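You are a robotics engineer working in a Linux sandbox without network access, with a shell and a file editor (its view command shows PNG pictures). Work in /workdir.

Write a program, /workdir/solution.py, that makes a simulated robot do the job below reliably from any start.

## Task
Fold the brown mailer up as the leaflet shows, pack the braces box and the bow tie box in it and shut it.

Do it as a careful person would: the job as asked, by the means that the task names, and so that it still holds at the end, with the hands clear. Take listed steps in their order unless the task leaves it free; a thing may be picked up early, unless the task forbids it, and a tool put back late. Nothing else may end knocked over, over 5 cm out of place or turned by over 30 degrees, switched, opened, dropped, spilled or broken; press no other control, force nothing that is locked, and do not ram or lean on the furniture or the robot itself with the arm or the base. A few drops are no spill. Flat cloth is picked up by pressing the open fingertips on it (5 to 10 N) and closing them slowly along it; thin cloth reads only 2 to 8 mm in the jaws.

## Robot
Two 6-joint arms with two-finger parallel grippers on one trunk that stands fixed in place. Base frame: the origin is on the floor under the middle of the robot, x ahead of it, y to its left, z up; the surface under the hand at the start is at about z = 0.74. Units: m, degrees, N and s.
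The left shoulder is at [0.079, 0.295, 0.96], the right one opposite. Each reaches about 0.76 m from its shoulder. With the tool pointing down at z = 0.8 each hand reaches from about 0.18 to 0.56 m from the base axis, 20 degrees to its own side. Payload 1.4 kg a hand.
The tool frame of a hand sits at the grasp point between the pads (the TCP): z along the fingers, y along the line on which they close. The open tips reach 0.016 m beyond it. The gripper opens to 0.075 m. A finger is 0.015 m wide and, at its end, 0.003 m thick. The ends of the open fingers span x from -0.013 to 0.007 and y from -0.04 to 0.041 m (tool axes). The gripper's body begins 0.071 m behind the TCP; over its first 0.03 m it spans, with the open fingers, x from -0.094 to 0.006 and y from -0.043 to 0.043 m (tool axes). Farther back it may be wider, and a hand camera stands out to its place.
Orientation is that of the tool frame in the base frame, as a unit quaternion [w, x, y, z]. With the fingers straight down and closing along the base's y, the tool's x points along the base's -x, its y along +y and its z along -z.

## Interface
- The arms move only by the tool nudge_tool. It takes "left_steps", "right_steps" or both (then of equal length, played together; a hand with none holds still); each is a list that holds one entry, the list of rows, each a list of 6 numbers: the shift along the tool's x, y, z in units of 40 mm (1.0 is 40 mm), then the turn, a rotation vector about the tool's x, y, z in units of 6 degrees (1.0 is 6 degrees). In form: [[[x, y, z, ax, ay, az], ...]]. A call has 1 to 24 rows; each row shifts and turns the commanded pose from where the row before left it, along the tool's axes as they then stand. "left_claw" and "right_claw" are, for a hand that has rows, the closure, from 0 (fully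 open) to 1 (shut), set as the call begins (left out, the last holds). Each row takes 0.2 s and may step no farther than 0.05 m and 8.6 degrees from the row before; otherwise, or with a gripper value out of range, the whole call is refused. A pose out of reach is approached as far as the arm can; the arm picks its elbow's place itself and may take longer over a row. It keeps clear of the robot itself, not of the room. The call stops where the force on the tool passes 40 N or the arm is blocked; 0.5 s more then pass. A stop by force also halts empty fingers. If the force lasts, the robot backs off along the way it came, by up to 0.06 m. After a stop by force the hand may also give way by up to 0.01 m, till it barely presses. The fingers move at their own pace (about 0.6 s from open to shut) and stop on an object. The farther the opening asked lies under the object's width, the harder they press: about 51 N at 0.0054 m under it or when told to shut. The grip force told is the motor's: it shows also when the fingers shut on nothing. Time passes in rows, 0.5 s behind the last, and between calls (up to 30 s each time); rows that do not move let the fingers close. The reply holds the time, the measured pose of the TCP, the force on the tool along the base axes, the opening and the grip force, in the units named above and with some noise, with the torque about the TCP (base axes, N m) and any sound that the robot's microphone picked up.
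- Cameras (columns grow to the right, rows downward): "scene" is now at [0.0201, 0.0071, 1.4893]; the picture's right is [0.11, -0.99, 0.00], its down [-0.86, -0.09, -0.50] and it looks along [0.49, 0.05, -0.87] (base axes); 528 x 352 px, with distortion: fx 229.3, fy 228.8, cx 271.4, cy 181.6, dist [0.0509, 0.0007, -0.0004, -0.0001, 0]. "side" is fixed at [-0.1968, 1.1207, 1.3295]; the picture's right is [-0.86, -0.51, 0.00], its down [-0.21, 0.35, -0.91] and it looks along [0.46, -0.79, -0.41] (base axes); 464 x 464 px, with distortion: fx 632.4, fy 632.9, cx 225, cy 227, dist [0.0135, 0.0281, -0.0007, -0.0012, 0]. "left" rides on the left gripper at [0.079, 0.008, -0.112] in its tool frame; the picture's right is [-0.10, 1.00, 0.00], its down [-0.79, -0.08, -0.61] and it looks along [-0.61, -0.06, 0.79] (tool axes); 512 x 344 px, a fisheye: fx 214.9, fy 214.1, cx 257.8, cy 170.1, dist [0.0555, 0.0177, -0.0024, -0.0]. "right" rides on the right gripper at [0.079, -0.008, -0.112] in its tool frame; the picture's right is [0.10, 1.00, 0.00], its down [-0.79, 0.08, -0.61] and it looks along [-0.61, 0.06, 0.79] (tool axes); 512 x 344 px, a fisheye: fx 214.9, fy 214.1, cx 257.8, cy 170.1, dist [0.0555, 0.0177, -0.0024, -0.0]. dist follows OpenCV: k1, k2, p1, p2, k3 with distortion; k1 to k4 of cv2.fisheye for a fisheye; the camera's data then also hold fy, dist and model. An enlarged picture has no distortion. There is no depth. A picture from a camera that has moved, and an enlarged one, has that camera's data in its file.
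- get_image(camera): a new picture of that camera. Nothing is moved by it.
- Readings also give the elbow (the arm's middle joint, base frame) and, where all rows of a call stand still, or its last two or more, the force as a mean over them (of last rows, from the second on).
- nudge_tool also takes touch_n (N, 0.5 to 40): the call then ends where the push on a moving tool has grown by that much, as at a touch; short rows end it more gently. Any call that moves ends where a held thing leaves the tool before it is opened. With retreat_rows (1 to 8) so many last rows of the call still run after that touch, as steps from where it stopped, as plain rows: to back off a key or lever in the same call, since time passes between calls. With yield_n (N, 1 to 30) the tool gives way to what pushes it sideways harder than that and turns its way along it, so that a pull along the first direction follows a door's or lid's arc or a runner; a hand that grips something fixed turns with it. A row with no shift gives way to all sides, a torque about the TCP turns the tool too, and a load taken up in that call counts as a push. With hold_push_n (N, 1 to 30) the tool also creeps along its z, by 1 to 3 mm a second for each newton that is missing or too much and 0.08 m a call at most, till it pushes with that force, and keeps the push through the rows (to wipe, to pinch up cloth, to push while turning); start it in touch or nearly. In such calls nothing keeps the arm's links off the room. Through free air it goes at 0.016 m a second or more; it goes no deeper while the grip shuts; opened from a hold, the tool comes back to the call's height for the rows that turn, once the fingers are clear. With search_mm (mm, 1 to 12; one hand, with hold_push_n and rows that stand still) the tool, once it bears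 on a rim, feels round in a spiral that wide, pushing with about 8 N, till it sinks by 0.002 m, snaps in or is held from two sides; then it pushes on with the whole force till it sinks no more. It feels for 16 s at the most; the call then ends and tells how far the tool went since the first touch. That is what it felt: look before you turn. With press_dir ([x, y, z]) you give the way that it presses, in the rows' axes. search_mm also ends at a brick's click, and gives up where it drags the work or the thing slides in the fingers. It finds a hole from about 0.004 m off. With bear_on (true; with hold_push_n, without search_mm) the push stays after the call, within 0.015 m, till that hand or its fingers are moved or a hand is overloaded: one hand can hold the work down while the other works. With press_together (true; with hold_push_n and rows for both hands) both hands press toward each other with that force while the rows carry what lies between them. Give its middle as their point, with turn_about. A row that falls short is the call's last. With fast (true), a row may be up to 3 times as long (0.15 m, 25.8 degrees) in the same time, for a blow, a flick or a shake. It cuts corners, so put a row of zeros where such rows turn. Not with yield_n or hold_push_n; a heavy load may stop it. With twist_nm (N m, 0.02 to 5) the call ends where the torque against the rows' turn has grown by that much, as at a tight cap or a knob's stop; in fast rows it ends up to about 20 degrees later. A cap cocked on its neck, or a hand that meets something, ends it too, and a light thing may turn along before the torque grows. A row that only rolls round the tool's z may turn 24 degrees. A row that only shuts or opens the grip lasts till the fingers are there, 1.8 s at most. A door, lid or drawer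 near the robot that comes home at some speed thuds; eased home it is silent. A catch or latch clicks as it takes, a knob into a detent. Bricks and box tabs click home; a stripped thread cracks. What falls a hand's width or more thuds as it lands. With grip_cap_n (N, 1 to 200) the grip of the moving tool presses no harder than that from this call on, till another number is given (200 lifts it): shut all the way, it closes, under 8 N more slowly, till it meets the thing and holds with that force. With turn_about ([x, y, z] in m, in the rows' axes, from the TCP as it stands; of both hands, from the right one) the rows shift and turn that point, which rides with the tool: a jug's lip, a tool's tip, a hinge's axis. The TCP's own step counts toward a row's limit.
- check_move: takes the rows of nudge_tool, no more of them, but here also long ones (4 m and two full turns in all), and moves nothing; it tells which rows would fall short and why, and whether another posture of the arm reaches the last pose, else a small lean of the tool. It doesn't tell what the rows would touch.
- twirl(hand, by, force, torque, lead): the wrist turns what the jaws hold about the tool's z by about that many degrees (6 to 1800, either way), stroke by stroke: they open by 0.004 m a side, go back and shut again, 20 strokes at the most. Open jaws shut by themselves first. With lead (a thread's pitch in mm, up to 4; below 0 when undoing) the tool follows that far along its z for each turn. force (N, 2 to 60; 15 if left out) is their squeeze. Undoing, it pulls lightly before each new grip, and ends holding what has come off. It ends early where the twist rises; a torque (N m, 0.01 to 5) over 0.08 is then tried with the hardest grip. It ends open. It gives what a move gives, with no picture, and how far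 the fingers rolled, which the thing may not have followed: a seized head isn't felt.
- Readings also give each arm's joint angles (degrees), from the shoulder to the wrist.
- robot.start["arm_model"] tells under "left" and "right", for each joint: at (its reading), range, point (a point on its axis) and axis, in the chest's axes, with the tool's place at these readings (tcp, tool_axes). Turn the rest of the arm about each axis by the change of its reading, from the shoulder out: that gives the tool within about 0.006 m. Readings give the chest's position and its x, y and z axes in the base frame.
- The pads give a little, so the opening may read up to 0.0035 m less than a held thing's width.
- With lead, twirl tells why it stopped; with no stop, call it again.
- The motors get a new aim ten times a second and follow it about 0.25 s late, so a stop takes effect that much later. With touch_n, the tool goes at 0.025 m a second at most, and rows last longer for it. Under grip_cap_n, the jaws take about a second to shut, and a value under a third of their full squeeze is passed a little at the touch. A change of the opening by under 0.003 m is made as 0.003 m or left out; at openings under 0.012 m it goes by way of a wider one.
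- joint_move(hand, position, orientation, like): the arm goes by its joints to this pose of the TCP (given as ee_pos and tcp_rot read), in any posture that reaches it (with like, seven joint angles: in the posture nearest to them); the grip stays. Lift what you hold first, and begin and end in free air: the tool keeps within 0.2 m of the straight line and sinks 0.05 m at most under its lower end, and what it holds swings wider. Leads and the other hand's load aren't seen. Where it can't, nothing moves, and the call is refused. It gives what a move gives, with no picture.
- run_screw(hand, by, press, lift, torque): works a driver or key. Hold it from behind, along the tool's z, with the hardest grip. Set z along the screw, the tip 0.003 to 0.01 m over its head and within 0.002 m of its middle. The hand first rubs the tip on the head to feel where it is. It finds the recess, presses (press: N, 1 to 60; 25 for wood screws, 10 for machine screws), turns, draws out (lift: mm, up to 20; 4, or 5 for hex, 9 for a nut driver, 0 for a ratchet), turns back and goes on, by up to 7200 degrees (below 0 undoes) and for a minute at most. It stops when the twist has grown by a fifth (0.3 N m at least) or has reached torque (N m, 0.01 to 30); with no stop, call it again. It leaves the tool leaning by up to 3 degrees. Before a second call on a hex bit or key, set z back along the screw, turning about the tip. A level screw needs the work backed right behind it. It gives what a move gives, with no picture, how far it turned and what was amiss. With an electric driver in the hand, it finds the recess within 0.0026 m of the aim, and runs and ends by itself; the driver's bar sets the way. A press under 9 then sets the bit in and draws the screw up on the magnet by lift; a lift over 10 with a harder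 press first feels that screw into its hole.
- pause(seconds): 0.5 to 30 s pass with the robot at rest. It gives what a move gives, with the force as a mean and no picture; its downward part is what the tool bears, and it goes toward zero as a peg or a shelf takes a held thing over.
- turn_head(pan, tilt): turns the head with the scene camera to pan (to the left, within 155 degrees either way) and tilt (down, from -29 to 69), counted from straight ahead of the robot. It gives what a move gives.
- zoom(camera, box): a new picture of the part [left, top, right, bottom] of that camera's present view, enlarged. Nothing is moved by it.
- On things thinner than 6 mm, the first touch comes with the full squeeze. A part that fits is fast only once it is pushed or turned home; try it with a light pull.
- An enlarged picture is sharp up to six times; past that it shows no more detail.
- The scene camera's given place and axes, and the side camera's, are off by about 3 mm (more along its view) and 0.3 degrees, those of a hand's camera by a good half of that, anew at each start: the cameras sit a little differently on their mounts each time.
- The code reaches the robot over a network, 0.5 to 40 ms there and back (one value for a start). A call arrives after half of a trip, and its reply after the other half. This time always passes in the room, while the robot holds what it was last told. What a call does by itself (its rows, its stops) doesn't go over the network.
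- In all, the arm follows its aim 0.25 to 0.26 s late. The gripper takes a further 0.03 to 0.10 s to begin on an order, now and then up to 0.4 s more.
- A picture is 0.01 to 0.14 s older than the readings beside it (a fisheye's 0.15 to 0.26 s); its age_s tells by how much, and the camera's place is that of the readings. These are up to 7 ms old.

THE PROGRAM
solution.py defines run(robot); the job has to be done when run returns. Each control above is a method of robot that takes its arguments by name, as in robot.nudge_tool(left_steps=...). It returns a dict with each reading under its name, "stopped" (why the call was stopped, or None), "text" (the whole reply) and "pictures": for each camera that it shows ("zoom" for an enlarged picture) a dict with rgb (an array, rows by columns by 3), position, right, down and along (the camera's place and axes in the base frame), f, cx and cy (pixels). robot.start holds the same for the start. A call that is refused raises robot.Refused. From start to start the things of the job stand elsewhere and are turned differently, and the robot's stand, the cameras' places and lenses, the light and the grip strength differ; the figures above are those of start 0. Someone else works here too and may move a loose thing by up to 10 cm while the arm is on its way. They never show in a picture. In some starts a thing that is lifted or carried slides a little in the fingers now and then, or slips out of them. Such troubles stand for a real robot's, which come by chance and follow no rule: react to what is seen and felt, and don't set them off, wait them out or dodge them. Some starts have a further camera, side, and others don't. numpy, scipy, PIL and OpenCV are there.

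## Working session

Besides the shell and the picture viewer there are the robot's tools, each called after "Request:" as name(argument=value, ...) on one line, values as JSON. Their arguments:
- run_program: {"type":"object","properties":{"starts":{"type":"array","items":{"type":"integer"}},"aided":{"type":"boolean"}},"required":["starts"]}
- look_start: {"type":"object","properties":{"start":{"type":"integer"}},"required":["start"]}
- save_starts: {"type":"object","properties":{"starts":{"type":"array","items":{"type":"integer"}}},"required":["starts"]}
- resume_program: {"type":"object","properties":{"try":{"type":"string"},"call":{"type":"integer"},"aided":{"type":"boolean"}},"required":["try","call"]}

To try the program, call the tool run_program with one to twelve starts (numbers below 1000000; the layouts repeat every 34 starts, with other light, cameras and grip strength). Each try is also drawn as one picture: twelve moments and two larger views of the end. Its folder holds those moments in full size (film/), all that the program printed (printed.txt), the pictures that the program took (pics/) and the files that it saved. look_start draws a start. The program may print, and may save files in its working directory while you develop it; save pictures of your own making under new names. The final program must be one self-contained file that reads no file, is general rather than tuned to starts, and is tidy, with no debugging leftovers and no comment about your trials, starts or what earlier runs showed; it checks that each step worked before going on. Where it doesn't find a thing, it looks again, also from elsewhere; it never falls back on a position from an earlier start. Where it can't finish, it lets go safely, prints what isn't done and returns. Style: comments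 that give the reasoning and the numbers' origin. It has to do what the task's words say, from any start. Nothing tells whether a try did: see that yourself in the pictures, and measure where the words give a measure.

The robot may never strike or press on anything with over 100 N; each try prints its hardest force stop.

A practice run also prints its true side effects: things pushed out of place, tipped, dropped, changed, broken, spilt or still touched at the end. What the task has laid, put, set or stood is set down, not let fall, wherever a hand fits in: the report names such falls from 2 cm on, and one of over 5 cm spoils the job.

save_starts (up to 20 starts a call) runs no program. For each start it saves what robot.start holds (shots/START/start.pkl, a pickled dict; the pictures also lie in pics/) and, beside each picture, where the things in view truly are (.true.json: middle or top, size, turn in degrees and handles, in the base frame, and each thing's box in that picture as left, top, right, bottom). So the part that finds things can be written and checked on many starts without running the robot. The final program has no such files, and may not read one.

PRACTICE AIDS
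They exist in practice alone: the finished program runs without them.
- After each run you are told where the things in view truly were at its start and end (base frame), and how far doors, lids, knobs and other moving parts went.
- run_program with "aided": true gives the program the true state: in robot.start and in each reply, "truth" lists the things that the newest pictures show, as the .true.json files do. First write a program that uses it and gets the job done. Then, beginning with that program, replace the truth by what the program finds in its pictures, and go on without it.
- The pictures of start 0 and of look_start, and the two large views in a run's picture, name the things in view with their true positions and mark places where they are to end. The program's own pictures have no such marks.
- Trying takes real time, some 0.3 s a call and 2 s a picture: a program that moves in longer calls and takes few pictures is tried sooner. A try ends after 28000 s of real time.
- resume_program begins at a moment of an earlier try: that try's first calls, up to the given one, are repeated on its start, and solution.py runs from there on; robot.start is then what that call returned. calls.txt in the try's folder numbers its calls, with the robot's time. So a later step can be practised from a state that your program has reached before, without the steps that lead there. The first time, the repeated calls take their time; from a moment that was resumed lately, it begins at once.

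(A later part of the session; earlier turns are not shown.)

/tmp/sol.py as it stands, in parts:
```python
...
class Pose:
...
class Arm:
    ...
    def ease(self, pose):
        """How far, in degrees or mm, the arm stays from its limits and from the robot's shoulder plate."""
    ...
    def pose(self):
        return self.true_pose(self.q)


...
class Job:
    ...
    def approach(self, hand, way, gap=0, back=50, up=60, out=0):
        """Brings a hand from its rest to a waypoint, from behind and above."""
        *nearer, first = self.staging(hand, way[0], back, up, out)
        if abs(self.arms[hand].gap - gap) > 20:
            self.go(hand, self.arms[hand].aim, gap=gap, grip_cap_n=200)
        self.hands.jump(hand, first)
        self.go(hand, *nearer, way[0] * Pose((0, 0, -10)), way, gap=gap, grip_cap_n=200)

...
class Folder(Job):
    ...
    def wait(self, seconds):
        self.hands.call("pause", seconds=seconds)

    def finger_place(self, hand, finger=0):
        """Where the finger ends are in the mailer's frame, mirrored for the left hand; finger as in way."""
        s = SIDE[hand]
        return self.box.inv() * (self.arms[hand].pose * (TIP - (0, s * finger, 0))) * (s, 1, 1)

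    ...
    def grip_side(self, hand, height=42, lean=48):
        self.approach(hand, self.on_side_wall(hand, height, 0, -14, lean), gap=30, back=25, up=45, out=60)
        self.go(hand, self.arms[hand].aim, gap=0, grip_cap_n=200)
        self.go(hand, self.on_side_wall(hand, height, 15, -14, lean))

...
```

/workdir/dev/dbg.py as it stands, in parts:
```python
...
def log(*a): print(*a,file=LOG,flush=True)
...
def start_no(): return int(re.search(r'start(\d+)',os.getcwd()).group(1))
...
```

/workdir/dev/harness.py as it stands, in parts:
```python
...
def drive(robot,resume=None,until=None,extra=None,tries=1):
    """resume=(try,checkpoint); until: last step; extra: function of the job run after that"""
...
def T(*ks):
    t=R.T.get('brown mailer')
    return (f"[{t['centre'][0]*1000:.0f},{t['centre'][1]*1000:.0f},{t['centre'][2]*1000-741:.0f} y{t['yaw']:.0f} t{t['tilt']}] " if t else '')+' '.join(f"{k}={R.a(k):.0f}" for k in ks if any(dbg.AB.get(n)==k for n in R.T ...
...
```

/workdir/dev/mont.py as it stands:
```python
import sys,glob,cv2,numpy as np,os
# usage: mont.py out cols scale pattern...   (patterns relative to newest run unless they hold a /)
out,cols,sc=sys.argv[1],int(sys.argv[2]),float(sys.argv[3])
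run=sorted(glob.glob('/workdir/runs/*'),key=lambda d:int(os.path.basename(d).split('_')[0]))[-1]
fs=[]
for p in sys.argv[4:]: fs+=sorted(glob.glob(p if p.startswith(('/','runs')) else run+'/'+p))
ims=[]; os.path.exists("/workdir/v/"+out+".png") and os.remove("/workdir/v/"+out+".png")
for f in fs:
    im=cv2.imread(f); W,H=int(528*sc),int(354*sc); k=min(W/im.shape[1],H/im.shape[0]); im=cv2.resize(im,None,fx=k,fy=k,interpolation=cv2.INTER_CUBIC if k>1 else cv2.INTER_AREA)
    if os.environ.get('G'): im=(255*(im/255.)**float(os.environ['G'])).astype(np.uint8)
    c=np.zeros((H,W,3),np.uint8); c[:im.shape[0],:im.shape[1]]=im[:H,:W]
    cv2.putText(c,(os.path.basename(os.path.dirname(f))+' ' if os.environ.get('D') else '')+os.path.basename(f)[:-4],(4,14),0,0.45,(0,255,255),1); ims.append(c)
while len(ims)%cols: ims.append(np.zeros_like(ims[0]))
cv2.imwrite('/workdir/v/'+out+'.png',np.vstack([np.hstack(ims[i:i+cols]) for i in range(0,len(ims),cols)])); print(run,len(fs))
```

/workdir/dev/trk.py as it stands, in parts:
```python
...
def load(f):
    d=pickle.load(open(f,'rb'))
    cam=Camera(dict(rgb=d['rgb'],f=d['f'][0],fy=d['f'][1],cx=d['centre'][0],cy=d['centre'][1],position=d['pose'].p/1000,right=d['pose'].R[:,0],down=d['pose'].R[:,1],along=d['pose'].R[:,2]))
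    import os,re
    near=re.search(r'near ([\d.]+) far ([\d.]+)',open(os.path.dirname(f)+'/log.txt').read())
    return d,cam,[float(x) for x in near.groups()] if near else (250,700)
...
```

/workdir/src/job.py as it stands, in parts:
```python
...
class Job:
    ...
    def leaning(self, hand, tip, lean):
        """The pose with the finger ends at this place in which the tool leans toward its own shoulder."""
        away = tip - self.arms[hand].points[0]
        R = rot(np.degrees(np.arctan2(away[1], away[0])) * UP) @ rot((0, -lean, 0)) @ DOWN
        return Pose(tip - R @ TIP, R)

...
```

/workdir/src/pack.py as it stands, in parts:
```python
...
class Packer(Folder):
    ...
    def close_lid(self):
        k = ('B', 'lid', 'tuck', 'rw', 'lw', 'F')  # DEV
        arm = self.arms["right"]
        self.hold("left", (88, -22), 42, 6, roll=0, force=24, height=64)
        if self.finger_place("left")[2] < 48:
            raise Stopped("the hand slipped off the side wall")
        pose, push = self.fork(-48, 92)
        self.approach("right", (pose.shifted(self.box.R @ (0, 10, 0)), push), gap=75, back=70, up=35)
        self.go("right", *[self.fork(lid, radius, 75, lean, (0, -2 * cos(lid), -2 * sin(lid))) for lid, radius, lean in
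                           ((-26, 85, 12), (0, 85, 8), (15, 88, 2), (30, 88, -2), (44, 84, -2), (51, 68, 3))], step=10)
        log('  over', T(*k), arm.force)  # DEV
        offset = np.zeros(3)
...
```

```bash
cd /workdir; d=$(ls -dt runs/* | head -1); echo $d; cut -c1-170 $d/log.txt | head -30; cd $d; G=0.7 python3 /workdir/dev/mont.py m 3 0.9 's_*.png'; ls /workdir/v/m.png
```

```text
runs/090_start13
  track [391.4  -7.3 -89. ] [390,-13,0 y-90 t0]  
  lit 94.2
  hold [ 91.5 -25.8  57.8] [ 0.2 -0.8 22.2]
  over [389,-13,0 y-90 t0] B=89 lid=47 tuck=85 rw=94 lw=92 F=90 [2.5 1.1 2.3]
   51 [389,-13,0 y-90 t0] B=89 lid=48 tuck=94 rw=94 lw=92 F=90 [-2.3 -2.2  1.3] 58 [0.7 2.  0.3]
   51 [389,-13,0 y-90 t0] B=91 lid=51 tuck=112 rw=94 lw=92 F=90 [-1.4 -0.4  3.8] 42 [ 4.8  1.9 -0. ]
   57 [389,-13,0 y-90 t0] B=91 lid=57 tuck=117 rw=94 lw=92 F=90 [-0.6 -1.3  1. ] 42 [2.8 1.7 2.8]
   64 [389,-13,0 y-90 t0] B=91 lid=65 tuck=119 rw=94 lw=92 F=90 [0.8 1.1 4. ] 43 [1.3 1.7 4.3]
   71 [389,-13,0 y-90 t0] B=91 lid=72 tuck=120 rw=94 lw=92 F=90 [-0.9 -0.8  3.2] 43 [0.6 1.6 3.9]
   76 [389,-13,0 y-90 t0] B=91 lid=73 tuck=107 rw=94 lw=92 F=90 [-3.7 -3.7  3.7] 49 [-3.1  0.9  1.3]
   80 [389,-13,0 y-90 t0] B=91 lid=75 tuck=101 rw=94 lw=92 F=90 [ 0.4 -1.7  3.2] 56 [-7.1 -1.8  1. ]
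   84 [389,-13,0 y-90 t0] B=91 lid=76 tuck=100 rw=94 lw=92 F=90 [ 1.9 -1.9  2.4] 70 [-13.8  -3.1   0.1]
before [ 91.5 -26.   57.8] [-0.4  0.2 21.9] 0.0 [389,-13,0 y-90 t0] lid=76 lw=92 lo=90 lt=95 li=86
relaxed [ 85.9 -23.   63.5] [1.8 2.6 2.3] 0.0 [389,-13,0 y-90 t0] lid=77 lw=92 lo=90 lt=94 li=86
back [ 90.7 -23.4  64.2] [ 3.4 -1.3 -3. ] 0.0 [387,-11,0 y-90 t0] lid=78 lw=92 lo=90 lt=94 li=86
   ~~ 611 nudge_tool [-3.  5.  3.] 0.0 achieve:106/close_lid:57
back [ 96.  -24.2  67.2] [-0.6 -1.3 -2.8] 0.0 [384,-6,3 y-90 t2] lid=80 lw=92 lo=90 lt=94 li=86
   ~~ 612 nudge_tool [-2.  4.  2.] 0.0 achieve:106/close_lid:57
back [ 99.9 -24.4  71.8] [-0.6 -2.  -4. ] 0.0 [382,-2,5 y-90 t4] lid=83 lw=92 lo=90 lt=94 li=86
   ~~ 613 nudge_tool [0. 5. 2.] -1.0 achieve:106/close_lid:57
back [103.7 -23.9  75.7] [ 0.7 -3.5 -5.2] 0.0 [382,3,7 y-91 t4] lid=84 lw=92 lo=90 lt=94 li=86
  TROUBLE x ['close_lid:57']
   ~~ 620 nudge_tool [ 1. 32. 13.] 0.0 achieve:109/clear_hands:92
   ~~ 621 nudge_tool [-6. 31. 12.] 0.0 achieve:109/clear_hands:92
   ~~ 622 nudge_tool [-4. 18. 18.] -1.0 achieve:109/clear_hands:95
   ~~ 623 nudge_tool [-24.  13.  23.] -2.0 achieve:109/clear_hands:95
   ~~ 624 nudge_tool [ 4. 12. 25.] -1.0 achieve:109/clear_hands:95
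   ~~ 625 joint_move [-18.  87. -98.] 25.0 achieve:109/clear_hands:96/rest:26
  track [239.9 157.9 -70.4] [335,196,0 y-70 t0]  lid=-20/79
  lit 36.5
/workdir/runs/090_start13 6
/workdir/v/m.png
```

View /workdir/v/m.png

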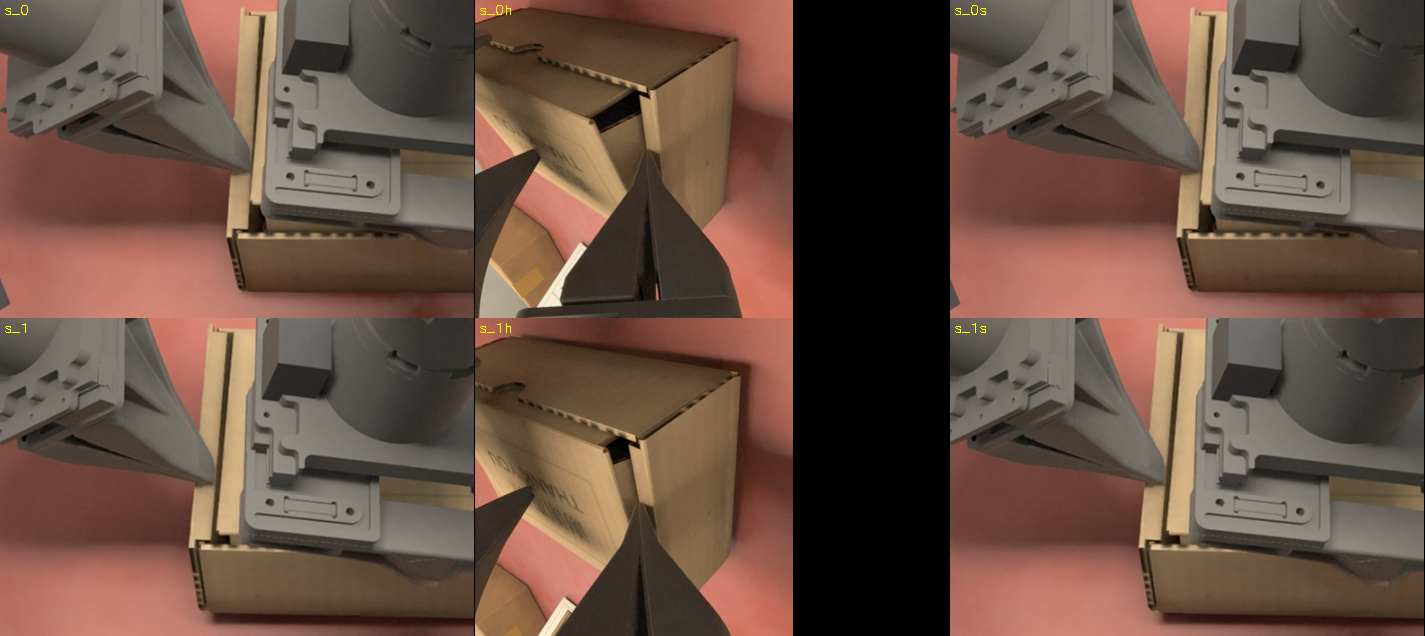

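```bash
cd /workdir; cat > solution.py <<'E'
import sys; sys.path[:0]=['/workdir/dev']
from harness import *
def exp(j):
    R.watch=False
    j.grip_side('right')
    a=j.arms['left']
    for tilt,force in ((42,24),(42,14),(60,24),(60,16),(30,24)):
      for x in (85,88,91,94):
        def way(z,f=0): return j.way('left',(x,-22,64+z),tilt,6,roll=0,push=-f*UP)
        if a.pose.p[2]>900: j.approach('left',way(12),0,back=49,up=20)
        j.go('left',way(12),way(0),way(-2,force),step=5); j.wait(5)
        p=j.finger_place('left'); s=T('lt','li'); f0=a.force.copy()
        j.go('left',a.aim); p2=j.finger_place('left')
        j.go('left',a.aim*Pose((0,0,-25)),step=6); t1=T(); f=a.force.copy()
        j.go('left',a.aim*Pose((0,0,-25)),step=6)
        log(tilt,force,x,p,f0[2],s,p2,'->',t1,f,T())
        j.go('left',way(20))
def run(robot): drive(robot,resume=(f'089_start{start_no()}','pack2','close'),extra=exp,tries=1)
E
```

```text
(no output)
```

Request:
resume_program(try="089_start13", call=586, aided=true)

```text
start 13: the program ran to its end; ended at 1254 s after 129 calls; force stops 0; side effects: wj mailer right side is still touched; wj mailer right inner is still touched; picture: runs/091_start13/film.png
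truly, at the start (base frame, m): brown mailer middle [0.411, 0.033, 0.741], turned -51.0 degrees; braces box middle [0.394, -0.361, 0.749], turned 109.0 degrees; brown mailer inside top [0.414, 0.036, 0.743], turned -51.0 degrees; bow tie box middle [0.447, 0.335, 0.749], turned 75.0 degrees; brown mailer left wall top middle [0.312, 0.156, 0.741], turned to 0.0 degrees (shut 90.0, open 0.0); brown mailer left outer wall middle [0.333, 0.13, 0.741], turned to -0.0 degrees (shut 90.0, open 0.0); brown mailer left inner wall middle [0.291, 0.182, 0.741], turned to 0.0 degrees (shut 90.0, open 0.0); brown mailer left front ear middle [0.272, 0.069, 0.741], turned to -0.0 degrees (shut 90.0, open 0.0); brown mailer left back ear middle [0.406, 0.176, 0.741], turned to 0.0 degrees (shut 90.0, open 0.0); brown mailer front wall middle [0.343, -0.021, 0.741], turned to 0.0 degrees (shut 90.0, open 0.0); brown mailer right front ear middle [0.416, -0.11, 0.741], turned to -0.0 degrees (shut 90.0, open 0.0); brown mailer back wall middle [0.479, 0.088, 0.741], turned to -0.0 degrees (shut 90.0, open 0.0); brown mailer left lid wing middle [0.48, 0.223, 0.741], turned to 0.0 degrees (shut 90.0, open 0.0); brown mailer right outer wall middle [0.488, -0.064, 0.741], turned to -0.0 degrees (shut 90.0, open 0.0); brown mailer lid middle [0.545, 0.141, 0.741], turned to -0.0 degrees (shut 90.0, open 0.0); brown mailer right wall top middle [0.51, -0.09, 0.741], turned to 0.0 degrees (shut 90.0, open 0.0)
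truly, at the end (base frame, m): brown mailer middle [0.389, -0.017, 0.741], turned -90.0 degrees; braces box middle [0.386, -0.022, 0.752], turned -89.0 degrees; brown mailer inside top [0.393, -0.017, 0.743], turned -90.0 degrees; bow tie box middle [0.387, -0.012, 0.77], turned -90.0 degrees; brown mailer right front ear middle [0.357, -0.107, 0.771], turned to 89.5 degrees (shut 90.0, open 0.0); brown mailer right wall top middle [0.389, -0.107, 0.803], turned to 84.3 degrees (shut 90.0, open 0.0); brown mailer right inner wall middle [0.389, -0.104, 0.773], turned to 96.1 degrees (shut 90.0, open 0.0); brown mailer right outer wall middle [0.389, -0.111, 0.772], turned to 89.7 degrees (shut 90.0, open 0.0); brown mailer left wall top middle [0.389, 0.073, 0.802], turned to 93.0 degrees (shut 90.0, open 0.0); brown mailer right back ear middle [0.42, -0.107, 0.771], turned to 89.5 degrees (shut 90.0, open 0.0); brown mailer left outer wall middle [0.389, 0.076, 0.772], turned to 89.6 degrees (shut 90.0, open 0.0); brown mailer left inner wall middle [0.389, 0.069, 0.772], turned to 86.3 degrees (shut 90.0, open 0.0); brown mailer front wall middle [0.332, -0.017, 0.772], turned to 89.9 degrees (shut 90.0, open 0.0); brown mailer left lid wing middle [0.468, 0.064, 0.858], turned to 92.2 degrees (shut 90.0, open 0.0); brown mailer right lid wing middle [0.468, -0.098, 0.858], turned to 93.7 degrees (shut 90.0, open 0.0); brown mailer back wall middle [0.445, -0.017, 0.772], turned to 89.7 degrees (shut 90.0, open 0.0)
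truly, parts that move: brown mailer left wall top turns from 90 (shut) to 0 (open) degrees: 0 at the start, 0 to 94.4 on the way, 93 at the end; brown mailer left outer wall turns from 90 (shut) to 0 (open) degrees: -0 at the start, -0 to 90.4 on the way, 89.6 at the end; brown mailer left inner wall turns from 90 (shut) to 0 (open) degrees: 0 at the start, 0 to 98.5 on the way, 86.3 at the end; brown mailer left front ear turns from 90 (shut) to 0 (open) degrees: -0 at the start, -0 to -0 on the way, -0 at the end; brown mailer left back ear turns from 90 (shut) to 0 (open) degrees: 0 at the start, 0 to 0 on the way, 0 at the end; brown mailer front wall turns from 90 (shut) to 0 (open) degrees: 0 at the start, 0 to 89.9 on the way, 89.9 at the end; brown mailer right front ear turns from 90 (shut) to 0 (open) degrees: -0 at the start, -0 to 89.5 on the way, 89.5 at the end; brown mailer back wall turns from 90 (shut) to 0 (open) degrees: -0 at the start, -0 to 89.7 on the way, 89.7 at the end
```

```bash
cd /workdir; d=$(ls -dt runs/* | head -1); echo $d; cut -c1-200 $d/log.txt | head -40
```

```text
runs/091_start13
  track [391.3  -7.4 -88.9] [390,-13,0 y-90 t0]  
  grip 8.6 [ 93.2 -17.2  39. ] [389,-17,1 y-90 t0] 
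42 24 85 [ 88.6 -26.6  57.9] 21.4 [389,-17,0 y-90 t0] lt=93 li=88 [ 84.  -22.8  64.6] -> [389,-17,0 y-90 t0]  [ 0.3  0.1 -0.5] [389,-17,0 y-90 t0] 
42 24 88 [ 91.8 -26.6  57.9] 22.6 [389,-17,0 y-90 t0] lt=92 li=88 [ 85.2 -23.4  64.5] -> [389,-17,0 y-90 t0]  [ 2.7  0.1 -2.2] [389,-17,0 y-90 t0] 
42 24 91 [128.8 -35.9  26.6] 0.9 [389,-17,0 y-90 t0] lt=92 li=88 [ 93.2 -24.   60.1] -> [389,-17,0 y-90 t0]  [ 1.3 -1.3 -1.2] [389,-17,0 y-90 t0] 
42 24 94 [131.  -33.2  26.6] 0.9 [389,-17,0 y-90 t0] lt=91 li=88 [ 94.5 -24.7  61.1] -> [389,-17,0 y-90 t0]  [ 1.7 -1.2 -2. ] [389,-17,0 y-90 t0] 
42 14 85 [ 86.5 -24.4  61. ] 14.1 [389,-17,0 y-90 t0] lt=91 li=88 [ 84.1 -22.9  64.8] -> [389,-17,0 y-90 t0]  [ 2.3 -0.6 -1.6] [389,-17,0 y-90 t0] 
42 14 88 [ 87.4 -26.2  60.9] 16.4 [389,-17,0 y-90 t0] lt=91 li=88 [ 85.9 -25.1  64.1] -> [389,-17,0 y-90 t0]  [ 1.1  0.  -2. ] [389,-17,0 y-90 t0] 
42 14 91 [ 91.8 -26.9  59.7] 15.6 [389,-17,0 y-90 t0] lt=91 li=88 [ 90.1 -25.9  62.7] -> [389,-17,0 y-90 t0]  [ 1.6 -1.  -1.5] [389,-17,0 y-90 t0] 
42 14 94 [113.6 -30.7  39.1] 1.3 [389,-17,0 y-90 t0] lt=91 li=88 [ 94.6 -26.3  59.3] -> [389,-17,0 y-90 t0]  [ 1.5 -0.3 -0.1] [389,-17,0 y-90 t0] 
60 24 85 [ 85.3 -28.4  57.9] 23.1 [389,-17,0 y-90 t0] lt=94 li=86 [ 82.6 -25.9  64.6] -> [389,-17,0 y-90 t0]  [-0.6 -0.2 -1.6] [389,-17,0 y-90 t0] 
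60 24 88 [ 88.6 -28.5  58.6] 22.2 [389,-17,0 y-90 t0] lt=93 li=86 [ 85.9 -26.7  64.8] -> [389,-17,0 y-90 t0]  [ 1.   0.1 -1.4] [389,-17,0 y-90 t0] 
60 24 91 [ 90.6 -28.   58.2] 23.0 [389,-17,0 y-90 t0] lt=93 li=86 [ 88.1 -26.3  65. ] -> [389,-17,0 y-90 t0]  [ 0.  -0.6 -1.6] [389,-17,0 y-90 t0] 
60 24 94 [121.4 -27.8  13.3] -1.0 [389,-17,0 y-90 t0] lt=93 li=86 [ 94.2 -25.9  58.8] -> [389,-17,0 y-90 t0]  [ 1.1 -1.2 -1.1] [389,-17,0 y-90 t0] 
60 16 85 [ 84.8 -25.9  60.6] 16.1 [389,-17,0 y-90 t0] lt=93 li=86 [ 82.8 -25.8  64.8] -> [389,-17,0 y-90 t0]  [-0.8 -0.4 -2.2] [389,-17,0 y-90 t0] 
60 16 88 [ 87.8 -27.   60.6] 17.0 [389,-17,0 y-90 t0] lt=93 li=86 [ 86.  -26.9  65. ] -> [389,-17,0 y-90 t0]  [ 0.  -0.2 -1.6] [389,-17,0 y-90 t0] 
60 16 91 [ 91.1 -27.6  59.1] 17.2 [389,-17,0 y-90 t0] lt=93 li=86 [ 88.7 -27.7  63.6] -> [389,-17,0 y-90 t0]  [-0.1 -0.3 -2.1] [389,-17,0 y-90 t0] 
60 16 94 [110.5 -26.   28.7] 0.6 [389,-17,0 y-90 t0] lt=93 li=86 [ 92.7 -24.5  59.8] -> [389,-17,0 y-90 t0]  [ 0.8 -0.4 -1.7] [389,-17,0 y-90 t0] 
30 24 85 [ 88.5 -30.9  57.2] 25.0 [389,-17,0 y-90 t0] lt=94 li=86 [ 83.6 -26.3  63.5] -> [389,-17,0 y-90 t0]  [ 0.6 -0.4 -1.5] [389,-17,0 y-90 t0] 
30 24 88 [ 91.5 -30.2  58.1] 24.2 [389,-17,0 y-90 t0] lt=93 li=86 [ 85.6 -26.3  63.7] -> [389,-17,0 y-90 t0]  [ 0.8 -0.6 -2.1] [389,-17,0 y-90 t0] 
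30 24 91 [126.7 -37.   37.1] -0.1 [389,-17,0 y-90 t0] lt=93 li=86 [ 93.3 -25.7  58.9] -> [389,-17,0 y-90 t0]  [ 0.2 -0.8 -1.6] [389,-17,0 y-90 t0] 
30 24 94 [129.3 -37.6  36.3] -0.3 [389,-17,0 y-90 t0] lt=93 li=86 [ 96.5 -24.4  59.8] -> [389,-17,0 y-90 t0]  [ 0.6 -1.5 -1.8] [389,-17,0 y-90 t0] 
== extra call 715 t 1254
```

```bash
cd /workdir; sed -i 's/self.hold("left", (88, -22), 42, 6, roll=0, force=24, height=64)/self.hold("left", (88, -22), 60, 6, roll=0, force=18, height=64)/' src/pack.py; cat > solution.py <<'E'
import sys; sys.path[:0]=['/workdir/dev']
from harness import *
def run(robot): drive(robot,resume=(f'089_start{start_no()}','pack2'),tries=1)
E
```

```text
(no output)
```

Request:
resume_program(try="089_start13", call=586, aided=true)

```text
start 13: the program ran to its end; ended at 1000 s after 30 calls; force stops 0; side effects: none; picture: runs/092_start13/film.png
truly, at the start (base frame, m): brown mailer middle [0.411, 0.033, 0.741], turned -51.0 degrees; braces box middle [0.394, -0.361, 0.749], turned 109.0 degrees; brown mailer inside top [0.414, 0.036, 0.743], turned -51.0 degrees; bow tie box middle [0.447, 0.335, 0.749], turned 75.0 degrees; brown mailer left wall top middle [0.312, 0.156, 0.741], turned to 0.0 degrees (shut 90.0, open 0.0); brown mailer left outer wall middle [0.333, 0.13, 0.741], turned to -0.0 degrees (shut 90.0, open 0.0); brown mailer left inner wall middle [0.291, 0.182, 0.741], turned to 0.0 degrees (shut 90.0, open 0.0); brown mailer left front ear middle [0.272, 0.069, 0.741], turned to -0.0 degrees (shut 90.0, open 0.0); brown mailer left back ear middle [0.406, 0.176, 0.741], turned to 0.0 degrees (shut 90.0, open 0.0); brown mailer front wall middle [0.343, -0.021, 0.741], turned to 0.0 degrees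 (shut 90.0, open 0.0); brown mailer right front ear middle [0.416, -0.11, 0.741], turned to -0.0 degrees (shut 90.0, open 0.0); brown mailer back wall middle [0.479, 0.088, 0.741], turned to -0.0 degrees (shut 90.0, open 0.0); brown mailer left lid wing middle [0.48, 0.223, 0.741], turned to 0.0 degrees (shut 90.0, open 0.0); brown mailer right outer wall middle [0.488, -0.064, 0.741], turned to -0.0 degrees (shut 90.0, open 0.0); brown mailer lid middle [0.545, 0.141, 0.741], turned to -0.0 degrees (shut 90.0, open 0.0); brown mailer right wall top middle [0.51, -0.09, 0.741], turned to 0.0 degrees (shut 90.0, open 0.0)
truly, at the end (base frame, m): brown mailer middle [0.381, -0.014, 0.741], turned -92.0 degrees; bow tie box middle [0.38, -0.007, 0.77], turned -93.0 degrees; brown mailer right wall top middle [0.377, -0.104, 0.803], turned to 83.8 degrees (shut 90.0, open 0.0); brown mailer left wall top middle [0.385, 0.076, 0.802], turned to 93.3 degrees (shut 90.0, open 0.0); brown mailer right outer wall middle [0.377, -0.107, 0.772], turned to 89.6 degrees (shut 90.0, open 0.0); brown mailer right inner wall middle [0.377, -0.1, 0.773], turned to 95.4 degrees (shut 90.0, open 0.0); brown mailer right lid wing middle [0.378, -0.094, 0.778], turned to 93.9 degrees (shut 90.0, open 0.0); brown mailer right back ear middle [0.408, -0.105, 0.77], turned to 89.5 degrees (shut 90.0, open 0.0); brown mailer left outer wall middle [0.385, 0.08, 0.772], turned to 89.6 degrees (shut 90.0, open 0.0); brown mailer left inner wall middle [0.384, 0.073, 0.772], turned to 86.0 degrees (shut 90.0, open 0.0); brown mailer left lid wing middle [0.385, 0.067, 0.778], turned to 92.4 degrees (shut 90.0, open 0.0)
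truly, parts that move: brown mailer left wall top turns from 90 (shut) to 0 (open) degrees: 0 at the start, 0 to 94.4 on the way, 93.3 at the end; brown mailer left outer wall turns from 90 (shut) to 0 (open) degrees: -0 at the start, -0 to 90.1 on the way, 89.6 at the end; brown mailer left inner wall turns from 90 (shut) to 0 (open) degrees: 0 at the start, 0 to 98.5 on the way, 86 at the end; brown mailer left front ear turns from 90 (shut) to 0 (open) degrees: -0 at the start, -0 to -0 on the way, -0 at the end; brown mailer left back ear turns from 90 (shut) to 0 (open) degrees: 0 at the start, 0 to 0 on the way, 0 at the end; brown mailer front wall turns from 90 (shut) to 0 (open) degrees: 0 at the start, 0 to 89.6 on the way, 89.2 at the end; brown mailer right front ear turns from 90 (shut) to 0 (open) degrees: -0 at the start, -0 to -0 on the way, -0 at the end; brown mailer back wall turns from 90 (shut) to 0 (open) degrees: -0 at the start, -0 to 91.3 on the way, 91.2 at the end
```

Request:
resume_program(try="089_start16", call=579, aided=true)

```text
start 16: the program ran to its end; ended at 988 s after 30 calls; force stops 0; side effects: none; picture: runs/093_start16/film.png
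truly, at the start (base frame, m): brown mailer middle [0.395, 0.029, 0.741], turned -44.0 degrees; braces box middle [0.38, -0.296, 0.749], turned 103.0 degrees; brown mailer inside top [0.397, 0.031, 0.743], turned -44.0 degrees; bow tie box middle [0.487, 0.408, 0.749], turned 73.0 degrees; brown mailer front wall middle [0.334, -0.034, 0.741], turned to 0.0 degrees (shut 90.0, open 0.0); brown mailer left front ear middle [0.253, 0.047, 0.741], turned to -0.0 degrees (shut 90.0, open 0.0); brown mailer right front ear middle [0.418, -0.113, 0.741], turned to -0.0 degrees (shut 90.0, open 0.0); brown mailer left outer wall middle [0.306, 0.115, 0.741], turned to -0.0 degrees (shut 90.0, open 0.0); brown mailer left wall top middle [0.281, 0.138, 0.741], turned to 0.0 degrees (shut 90.0, open 0.0); brown mailer left inner wall middle [0.257, 0.161, 0.741], turned to 0.0 degrees (shut 90.0, open 0.0); brown mailer left back ear middle [0.372, 0.17, 0.741], turned to 0.0 degrees (shut 90.0, open 0.0); brown mailer right outer wall middle [0.484, -0.058, 0.741], turned to -0.0 degrees (shut 90.0, open 0.0); brown mailer right wall top middle [0.508, -0.081, 0.741], turned to 0.0 degrees (shut 90.0, open 0.0); brown mailer back wall middle [0.455, 0.091, 0.741], turned to -0.0 degrees (shut 90.0, open 0.0); brown mailer left lid wing middle [0.44, 0.226, 0.741], turned to 0.0 degrees (shut 90.0, open 0.0); brown mailer right inner wall middle [0.532, -0.104, 0.741], turned to 0.0 degrees (shut 90.0, open 0.0)
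truly, at the end (base frame, m): brown mailer middle [0.379, 0.0, 0.741], turned -90.0 degrees; braces box middle [0.379, -0.005, 0.752], turned 89.0 degrees; brown mailer inside top [0.383, 0.0, 0.743], turned -90.0 degrees; bow tie box middle [0.382, 0.0, 0.77], turned -91.0 degrees; brown mailer right wall top middle [0.379, -0.09, 0.803], turned to 84.1 degrees (shut 90.0, open 0.0); brown mailer left wall top middle [0.38, 0.09, 0.803], turned to 90.4 degrees (shut 90.0, open 0.0); brown mailer right front ear middle [0.347, -0.09, 0.771], turned to 89.5 degrees (shut 90.0, open 0.0); brown mailer right outer wall middle [0.379, -0.093, 0.772], turned to 89.6 degrees (shut 90.0, open 0.0); brown mailer left front ear middle [0.348, 0.091, 0.771], turned to 89.5 degrees (shut 90.0, open 0.0); brown mailer left outer wall middle [0.38, 0.094, 0.772], turned to 89.5 degrees (shut 90.0, open 0.0); brown mailer right inner wall middle [0.379, -0.086, 0.773], turned to 95.2 degrees (shut 90.0, open 0.0); brown mailer right lid wing middle [0.379, -0.08, 0.778], turned to 93.4 degrees (shut 90.0, open 0.0); brown mailer left inner wall middle [0.38, 0.087, 0.772], turned to 88.9 degrees (shut 90.0, open 0.0); brown mailer right back ear middle [0.409, -0.09, 0.77], turned to 89.5 degrees (shut 90.0, open 0.0); brown mailer left lid wing middle [0.381, 0.081, 0.778], turned to 94.2 degrees (shut 90.0, open 0.0); brown mailer left back ear middle [0.411, 0.09, 0.77], turned to 89.5 degrees (shut 90.0, open 0.0)
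truly, parts that move: brown mailer front wall turns from 90 (shut) to 0 (open) degrees: 0 at the start, 0 to 147.7 on the way, 89.2 at the end; brown mailer left front ear turns from 90 (shut) to 0 (open) degrees: -0 at the start, -23.2 to 147.1 on the way, 89.5 at the end; brown mailer right front ear turns from 90 (shut) to 0 (open) degrees: -0 at the start, -30 to 148.5 on the way, 89.5 at the end; brown mailer left outer wall turns from 90 (shut) to 0 (open) degrees: -0 at the start, -0 to 90.4 on the way, 89.5 at the end; brown mailer left wall top turns from 90 (shut) to 0 (open) degrees: 0 at the start, -0.2 to 99.3 on the way, 90.4 at the end; brown mailer left inner wall turns from 90 (shut) to 0 (open) degrees: 0 at the start, -0.1 to 109.9 on the way, 88.9 at the end; brown mailer left back ear turns from 90 (shut) to 0 (open) degrees: 0 at the start, -47.8 to 143.7 on the way, 89.5 at the end; brown mailer right outer wall turns from 90 (shut) to 0 (open) degrees: -0 at the start, -0.3 to 90.4 on the way, 89.6 at the end
```

```bash
cd /workdir; for d in $(ls -dt runs/* | head -2); do echo $d; cut -c1-170 $d/log.txt | head -30; done
```

```text
runs/093_start16
  track [393.3  -3.8 -90.4] [389,3,0 y-89 t0]  
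  lit 94.6
  hold [ 89.9 -21.1  59.6] [-0.8 -1.7 17.7]
  over [389,3,0 y-89 t0] B=89 lid=48 tuck=85 rw=93 lw=94 F=90 [2.7 2.2 2. ]
   51 [387,2,0 y-90 t0] B=89 lid=49 tuck=91 rw=93 lw=94 F=90 [-2.3 -2.1  2.6] 58 [4.4 3.7 1.1]
   51 [386,2,0 y-90 t0] B=91 lid=50 tuck=113 rw=93 lw=94 F=90 [-0.6 -0.3  4. ] 44 [5.3 3.2 1.7]
   57 [386,2,0 y-91 t0] B=91 lid=54 tuck=120 rw=93 lw=94 F=90 [-1.3 -1.3  1.9] 44 [1.8 2.9 2.4]
   64 [386,2,0 y-91 t0] B=91 lid=62 tuck=124 rw=93 lw=94 F=90 [0.5 0.4 2.6] 44 [-0.2  3.1  4.8]
   71 [386,2,0 y-91 t0] B=91 lid=69 tuck=126 rw=93 lw=94 F=90 [-2.  -3.5  3. ] 44 [-1.2  2.5  4.3]
   76 [386,2,0 y-91 t0] B=91 lid=69 tuck=118 rw=93 lw=94 F=90 [-4.1 -4.5  4.2] 49 [-4.8  1.3  0.4]
   80 [386,2,0 y-91 t0] B=91 lid=72 tuck=103 rw=93 lw=94 F=90 [ 0.6 -2.6  3.3] 56 [-7.9 -1.4 -0.1]
   84 [386,2,0 y-91 t0] B=91 lid=76 tuck=101 rw=93 lw=94 F=90 [-0.4 -3.3  1.6] 71 [-9.5 -5.5 -0.1]
  tucked [379,1,0 y-91 t0] B=91 lid=73 tuck=102 rw=93 lw=94 F=89
  track [386.1  -5.8 -90.3] [379,1,0 y-91 t0]  
  hold [  3.1 -38.5  56.5] [-1.1  0.6 14. ]
  pressed home [379,0,0 y-90 t0] B=91 lid=91 tuck=88 rw=93 lw=94 F=89
  end [379,0,0 y-90 t0] B=91 lid=91 tuck=88 rw=93 lw=94 F=89
  track [382.2  -5.9 -90.8] [379,0,0 y-90 t0]  lid=92/91
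  lit 112.4
== close call 609 t 988
runs/092_start13
  track [391.4  -7.4 -88.9] [390,-13,0 y-90 t0]  
  lit 94.3
  hold [ 88.1 -22.5  59.9] [ 1.  -0.5 16.5]
  over [389,-13,0 y-90 t0] B=91 lid=48 tuck=85 rw=94 lw=92 F=90 [3.3 0.9 2.6]
   51 [388,-14,0 y-91 t0] B=91 lid=48 tuck=96 rw=94 lw=92 F=90 [-2.5 -1.5  2.3] 58 [1.6 2.6 0.3]
   51 [388,-14,0 y-91 t0] B=91 lid=47 tuck=119 rw=94 lw=92 F=90 [ 1.4 -0.4  1.4] 44 [1.1 2.2 0.1]
   57 [388,-14,0 y-91 t0] B=91 lid=54 tuck=122 rw=94 lw=92 F=90 [1.3 0.9 2.4] 42 [1.7 0.6 2.2]
   64 [388,-14,0 y-91 t0] B=91 lid=63 tuck=122 rw=94 lw=92 F=90 [0.  0.6 4. ] 43 [1.4 1.6 3.7]
   71 [388,-14,0 y-91 t0] B=91 lid=69 tuck=122 rw=94 lw=92 F=90 [0.7 1.4 3.4] 43 [1.2 1.2 2.6]
   76 [388,-14,0 y-91 t0] B=91 lid=72 tuck=110 rw=94 lw=92 F=90 [-3.6 -1.7  4.2] 49 [-2.   0.8  0.7]
   80 [388,-14,0 y-91 t0] B=91 lid=75 tuck=101 rw=94 lw=92 F=90 [-2.6 -2.7  3.2] 56 [-6.1 -1.4  1.1]
   84 [388,-14,0 y-91 t0] B=91 lid=76 tuck=100 rw=94 lw=92 F=90 [-0.3 -2.3  1.9] 70 [-12.3  -2.8   0.6]
   ~~ 606 nudge_tool [-4. -1.  0.] 0.0 achieve:106/close_lid:60/withdraw:176
  tucked [380,-14,0 y-92 t0] B=91 lid=64 tuck=104 rw=94 lw=92 F=89
  track [385.1  -7.7 -90.9] [380,-14,0 y-92 t0]  
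  hold [  3.  -35.4  57.4] [ 0.5  0.7 16.5]
  pressed home [381,-14,0 y-92 t0] B=91 lid=91 tuck=88 rw=94 lw=92 F=89
  end [381,-14,0 y-92 t0] B=91 lid=91 tuck=88 rw=94 lw=92 F=89
  track [381.2  -7.8 -91.2] [381,-14,0 y-92 t0]  lid=92/91
  lit 111.6
== close call 616 t 1000
```

```bash
cd /workdir; sed -i 's/60, 6, roll=0, force=18, height=64/60, 6, roll=0, force=20, height=64/' src/pack.py; cat > /tmp/g.py <<'E'
import sys,json,pickle; sys.path[:0]=['/workdir/src']
from job import *
np.set_printoptions(precision=0,suppress=True,linewidth=200)
out=[]
for s in range(34):
    t=json.load(open(f'/workdir/shots/{s}/pics/000_scene.true.json'))
    t=t if isinstance(t,list) else t.get('things',t)
    row=[]
    for x in t:
        if x['name'] in GOODS:
            c=1000*np.array(x['centre']); d=np.hypot(c[0]-79,abs(c[1])-295); row.append(f"{x['name'][:3]} {c[0]:.0f},{c[1]:.0f} d{d:.0f}")
    out.append(f"{s}: "+' | '.join(row))
print('\n'.join('   '.join(f'{o:52}' for o in out[i:i+3]) for i in range(0,34,3)))
st=pickle.load(open('/workdir/shots/10/start.pkl','rb'))
class Rb: start=st
j=Job(Rb)
for lean in (25,35,45,55,60,65,70,75):
    r=[r for r in range(300,800,5) if all(j.arms['left'].ease(j.leaning('left',vec(79+r,320,758+z),lean))>0 for z in (0,60))]
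    r2=[r for r in range(300,800,5) if all(j.arms['left'].ease(j.leaning('left',vec(79+r,320,758+z),lean))>-15 for z in (0,60))]
    print(lean,r[0],r[-1],r2[-1])
E
python3 /tmp/g.py; sed -n '/truly, at the/p' runs/089_start10/printed.txt | cut -c1-300
```

```text
0: bra 426,-341 d350 | bow 434,474 d398                1: bra 561,-458 d509 | bow 417,412 d358                2: bra 497,-549 d489 | bow 565,263 d487             
3: bra 326,-359 d255 | bow 437,364 d365                4: bra 407,-316 d329 | bow 456,374 d385                5: bra 505,-284 d426 | bow 333,187 d276             
6: bra 558,-385 d487 | bow 379,285 d300                7: bra 438,-329 d361 | bow 294,397 d238                8: bra 400,-363 d328 | bow 381,378 d313             
9: bra 332,-346 d258 | bow 368,365 d297                10: bra 470,-401 d405 | bow 655,305 d576               11: bra 446,-346 d371 | bow 563,375 d491            
12: bra 371,-371 d302 | bow 373,372 d304               13: bra 394,-361 d322 | bow 447,335 d370               14: bra 462,-351 d387 | bow 512,343 d436            
15: bra 564,-394 d495 | bow 505,376 d434               16: bra 380,-296 d301 | bow 487,408 d423               17: bra 453,-288 d374 | bow 425,322 d347            
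18: bra 448,-342 d372 | bow 579,230 d504               19: bra 460,-170 d401 | bow 495,344 d419               20: bra 435,-225 d363 | bow 479,365 d406            
21: bra 559,-339 d482 | bow 437,261 d360               22: bra 365,-403 d306 | bow 398,392 d333               23: bra 439,-297 d360 | bow 420,385 d353            
24: bra 310,-264 d233 | bow 415,281 d336               25: bra 482,-405 d418 | bow 352,284 d273               26: bra 403,-347 d328 | bow 384,373 d315            
27: bra 353,-501 d343 | bow 364,126 d331               28: bra 458,-461 d414 | bow 357,131 d323               29: bra 405,-464 d367 | bow 497,140 d446            
30: bra 486,-277 d407 | bow 347,428 d299               31: bra 537,-365 d463 | bow 558,281 d479               32: bra 518,-405 d453 | bow 622,286 d543            
33: bra 349,-449 d311 | bow 418,261 d341            
25 300 560 570
35 300 605 615
45 300 650 655
55 300 690 695
60 325 705 710
65 350 715 725
70 405 725 735
75 455 735 740
```

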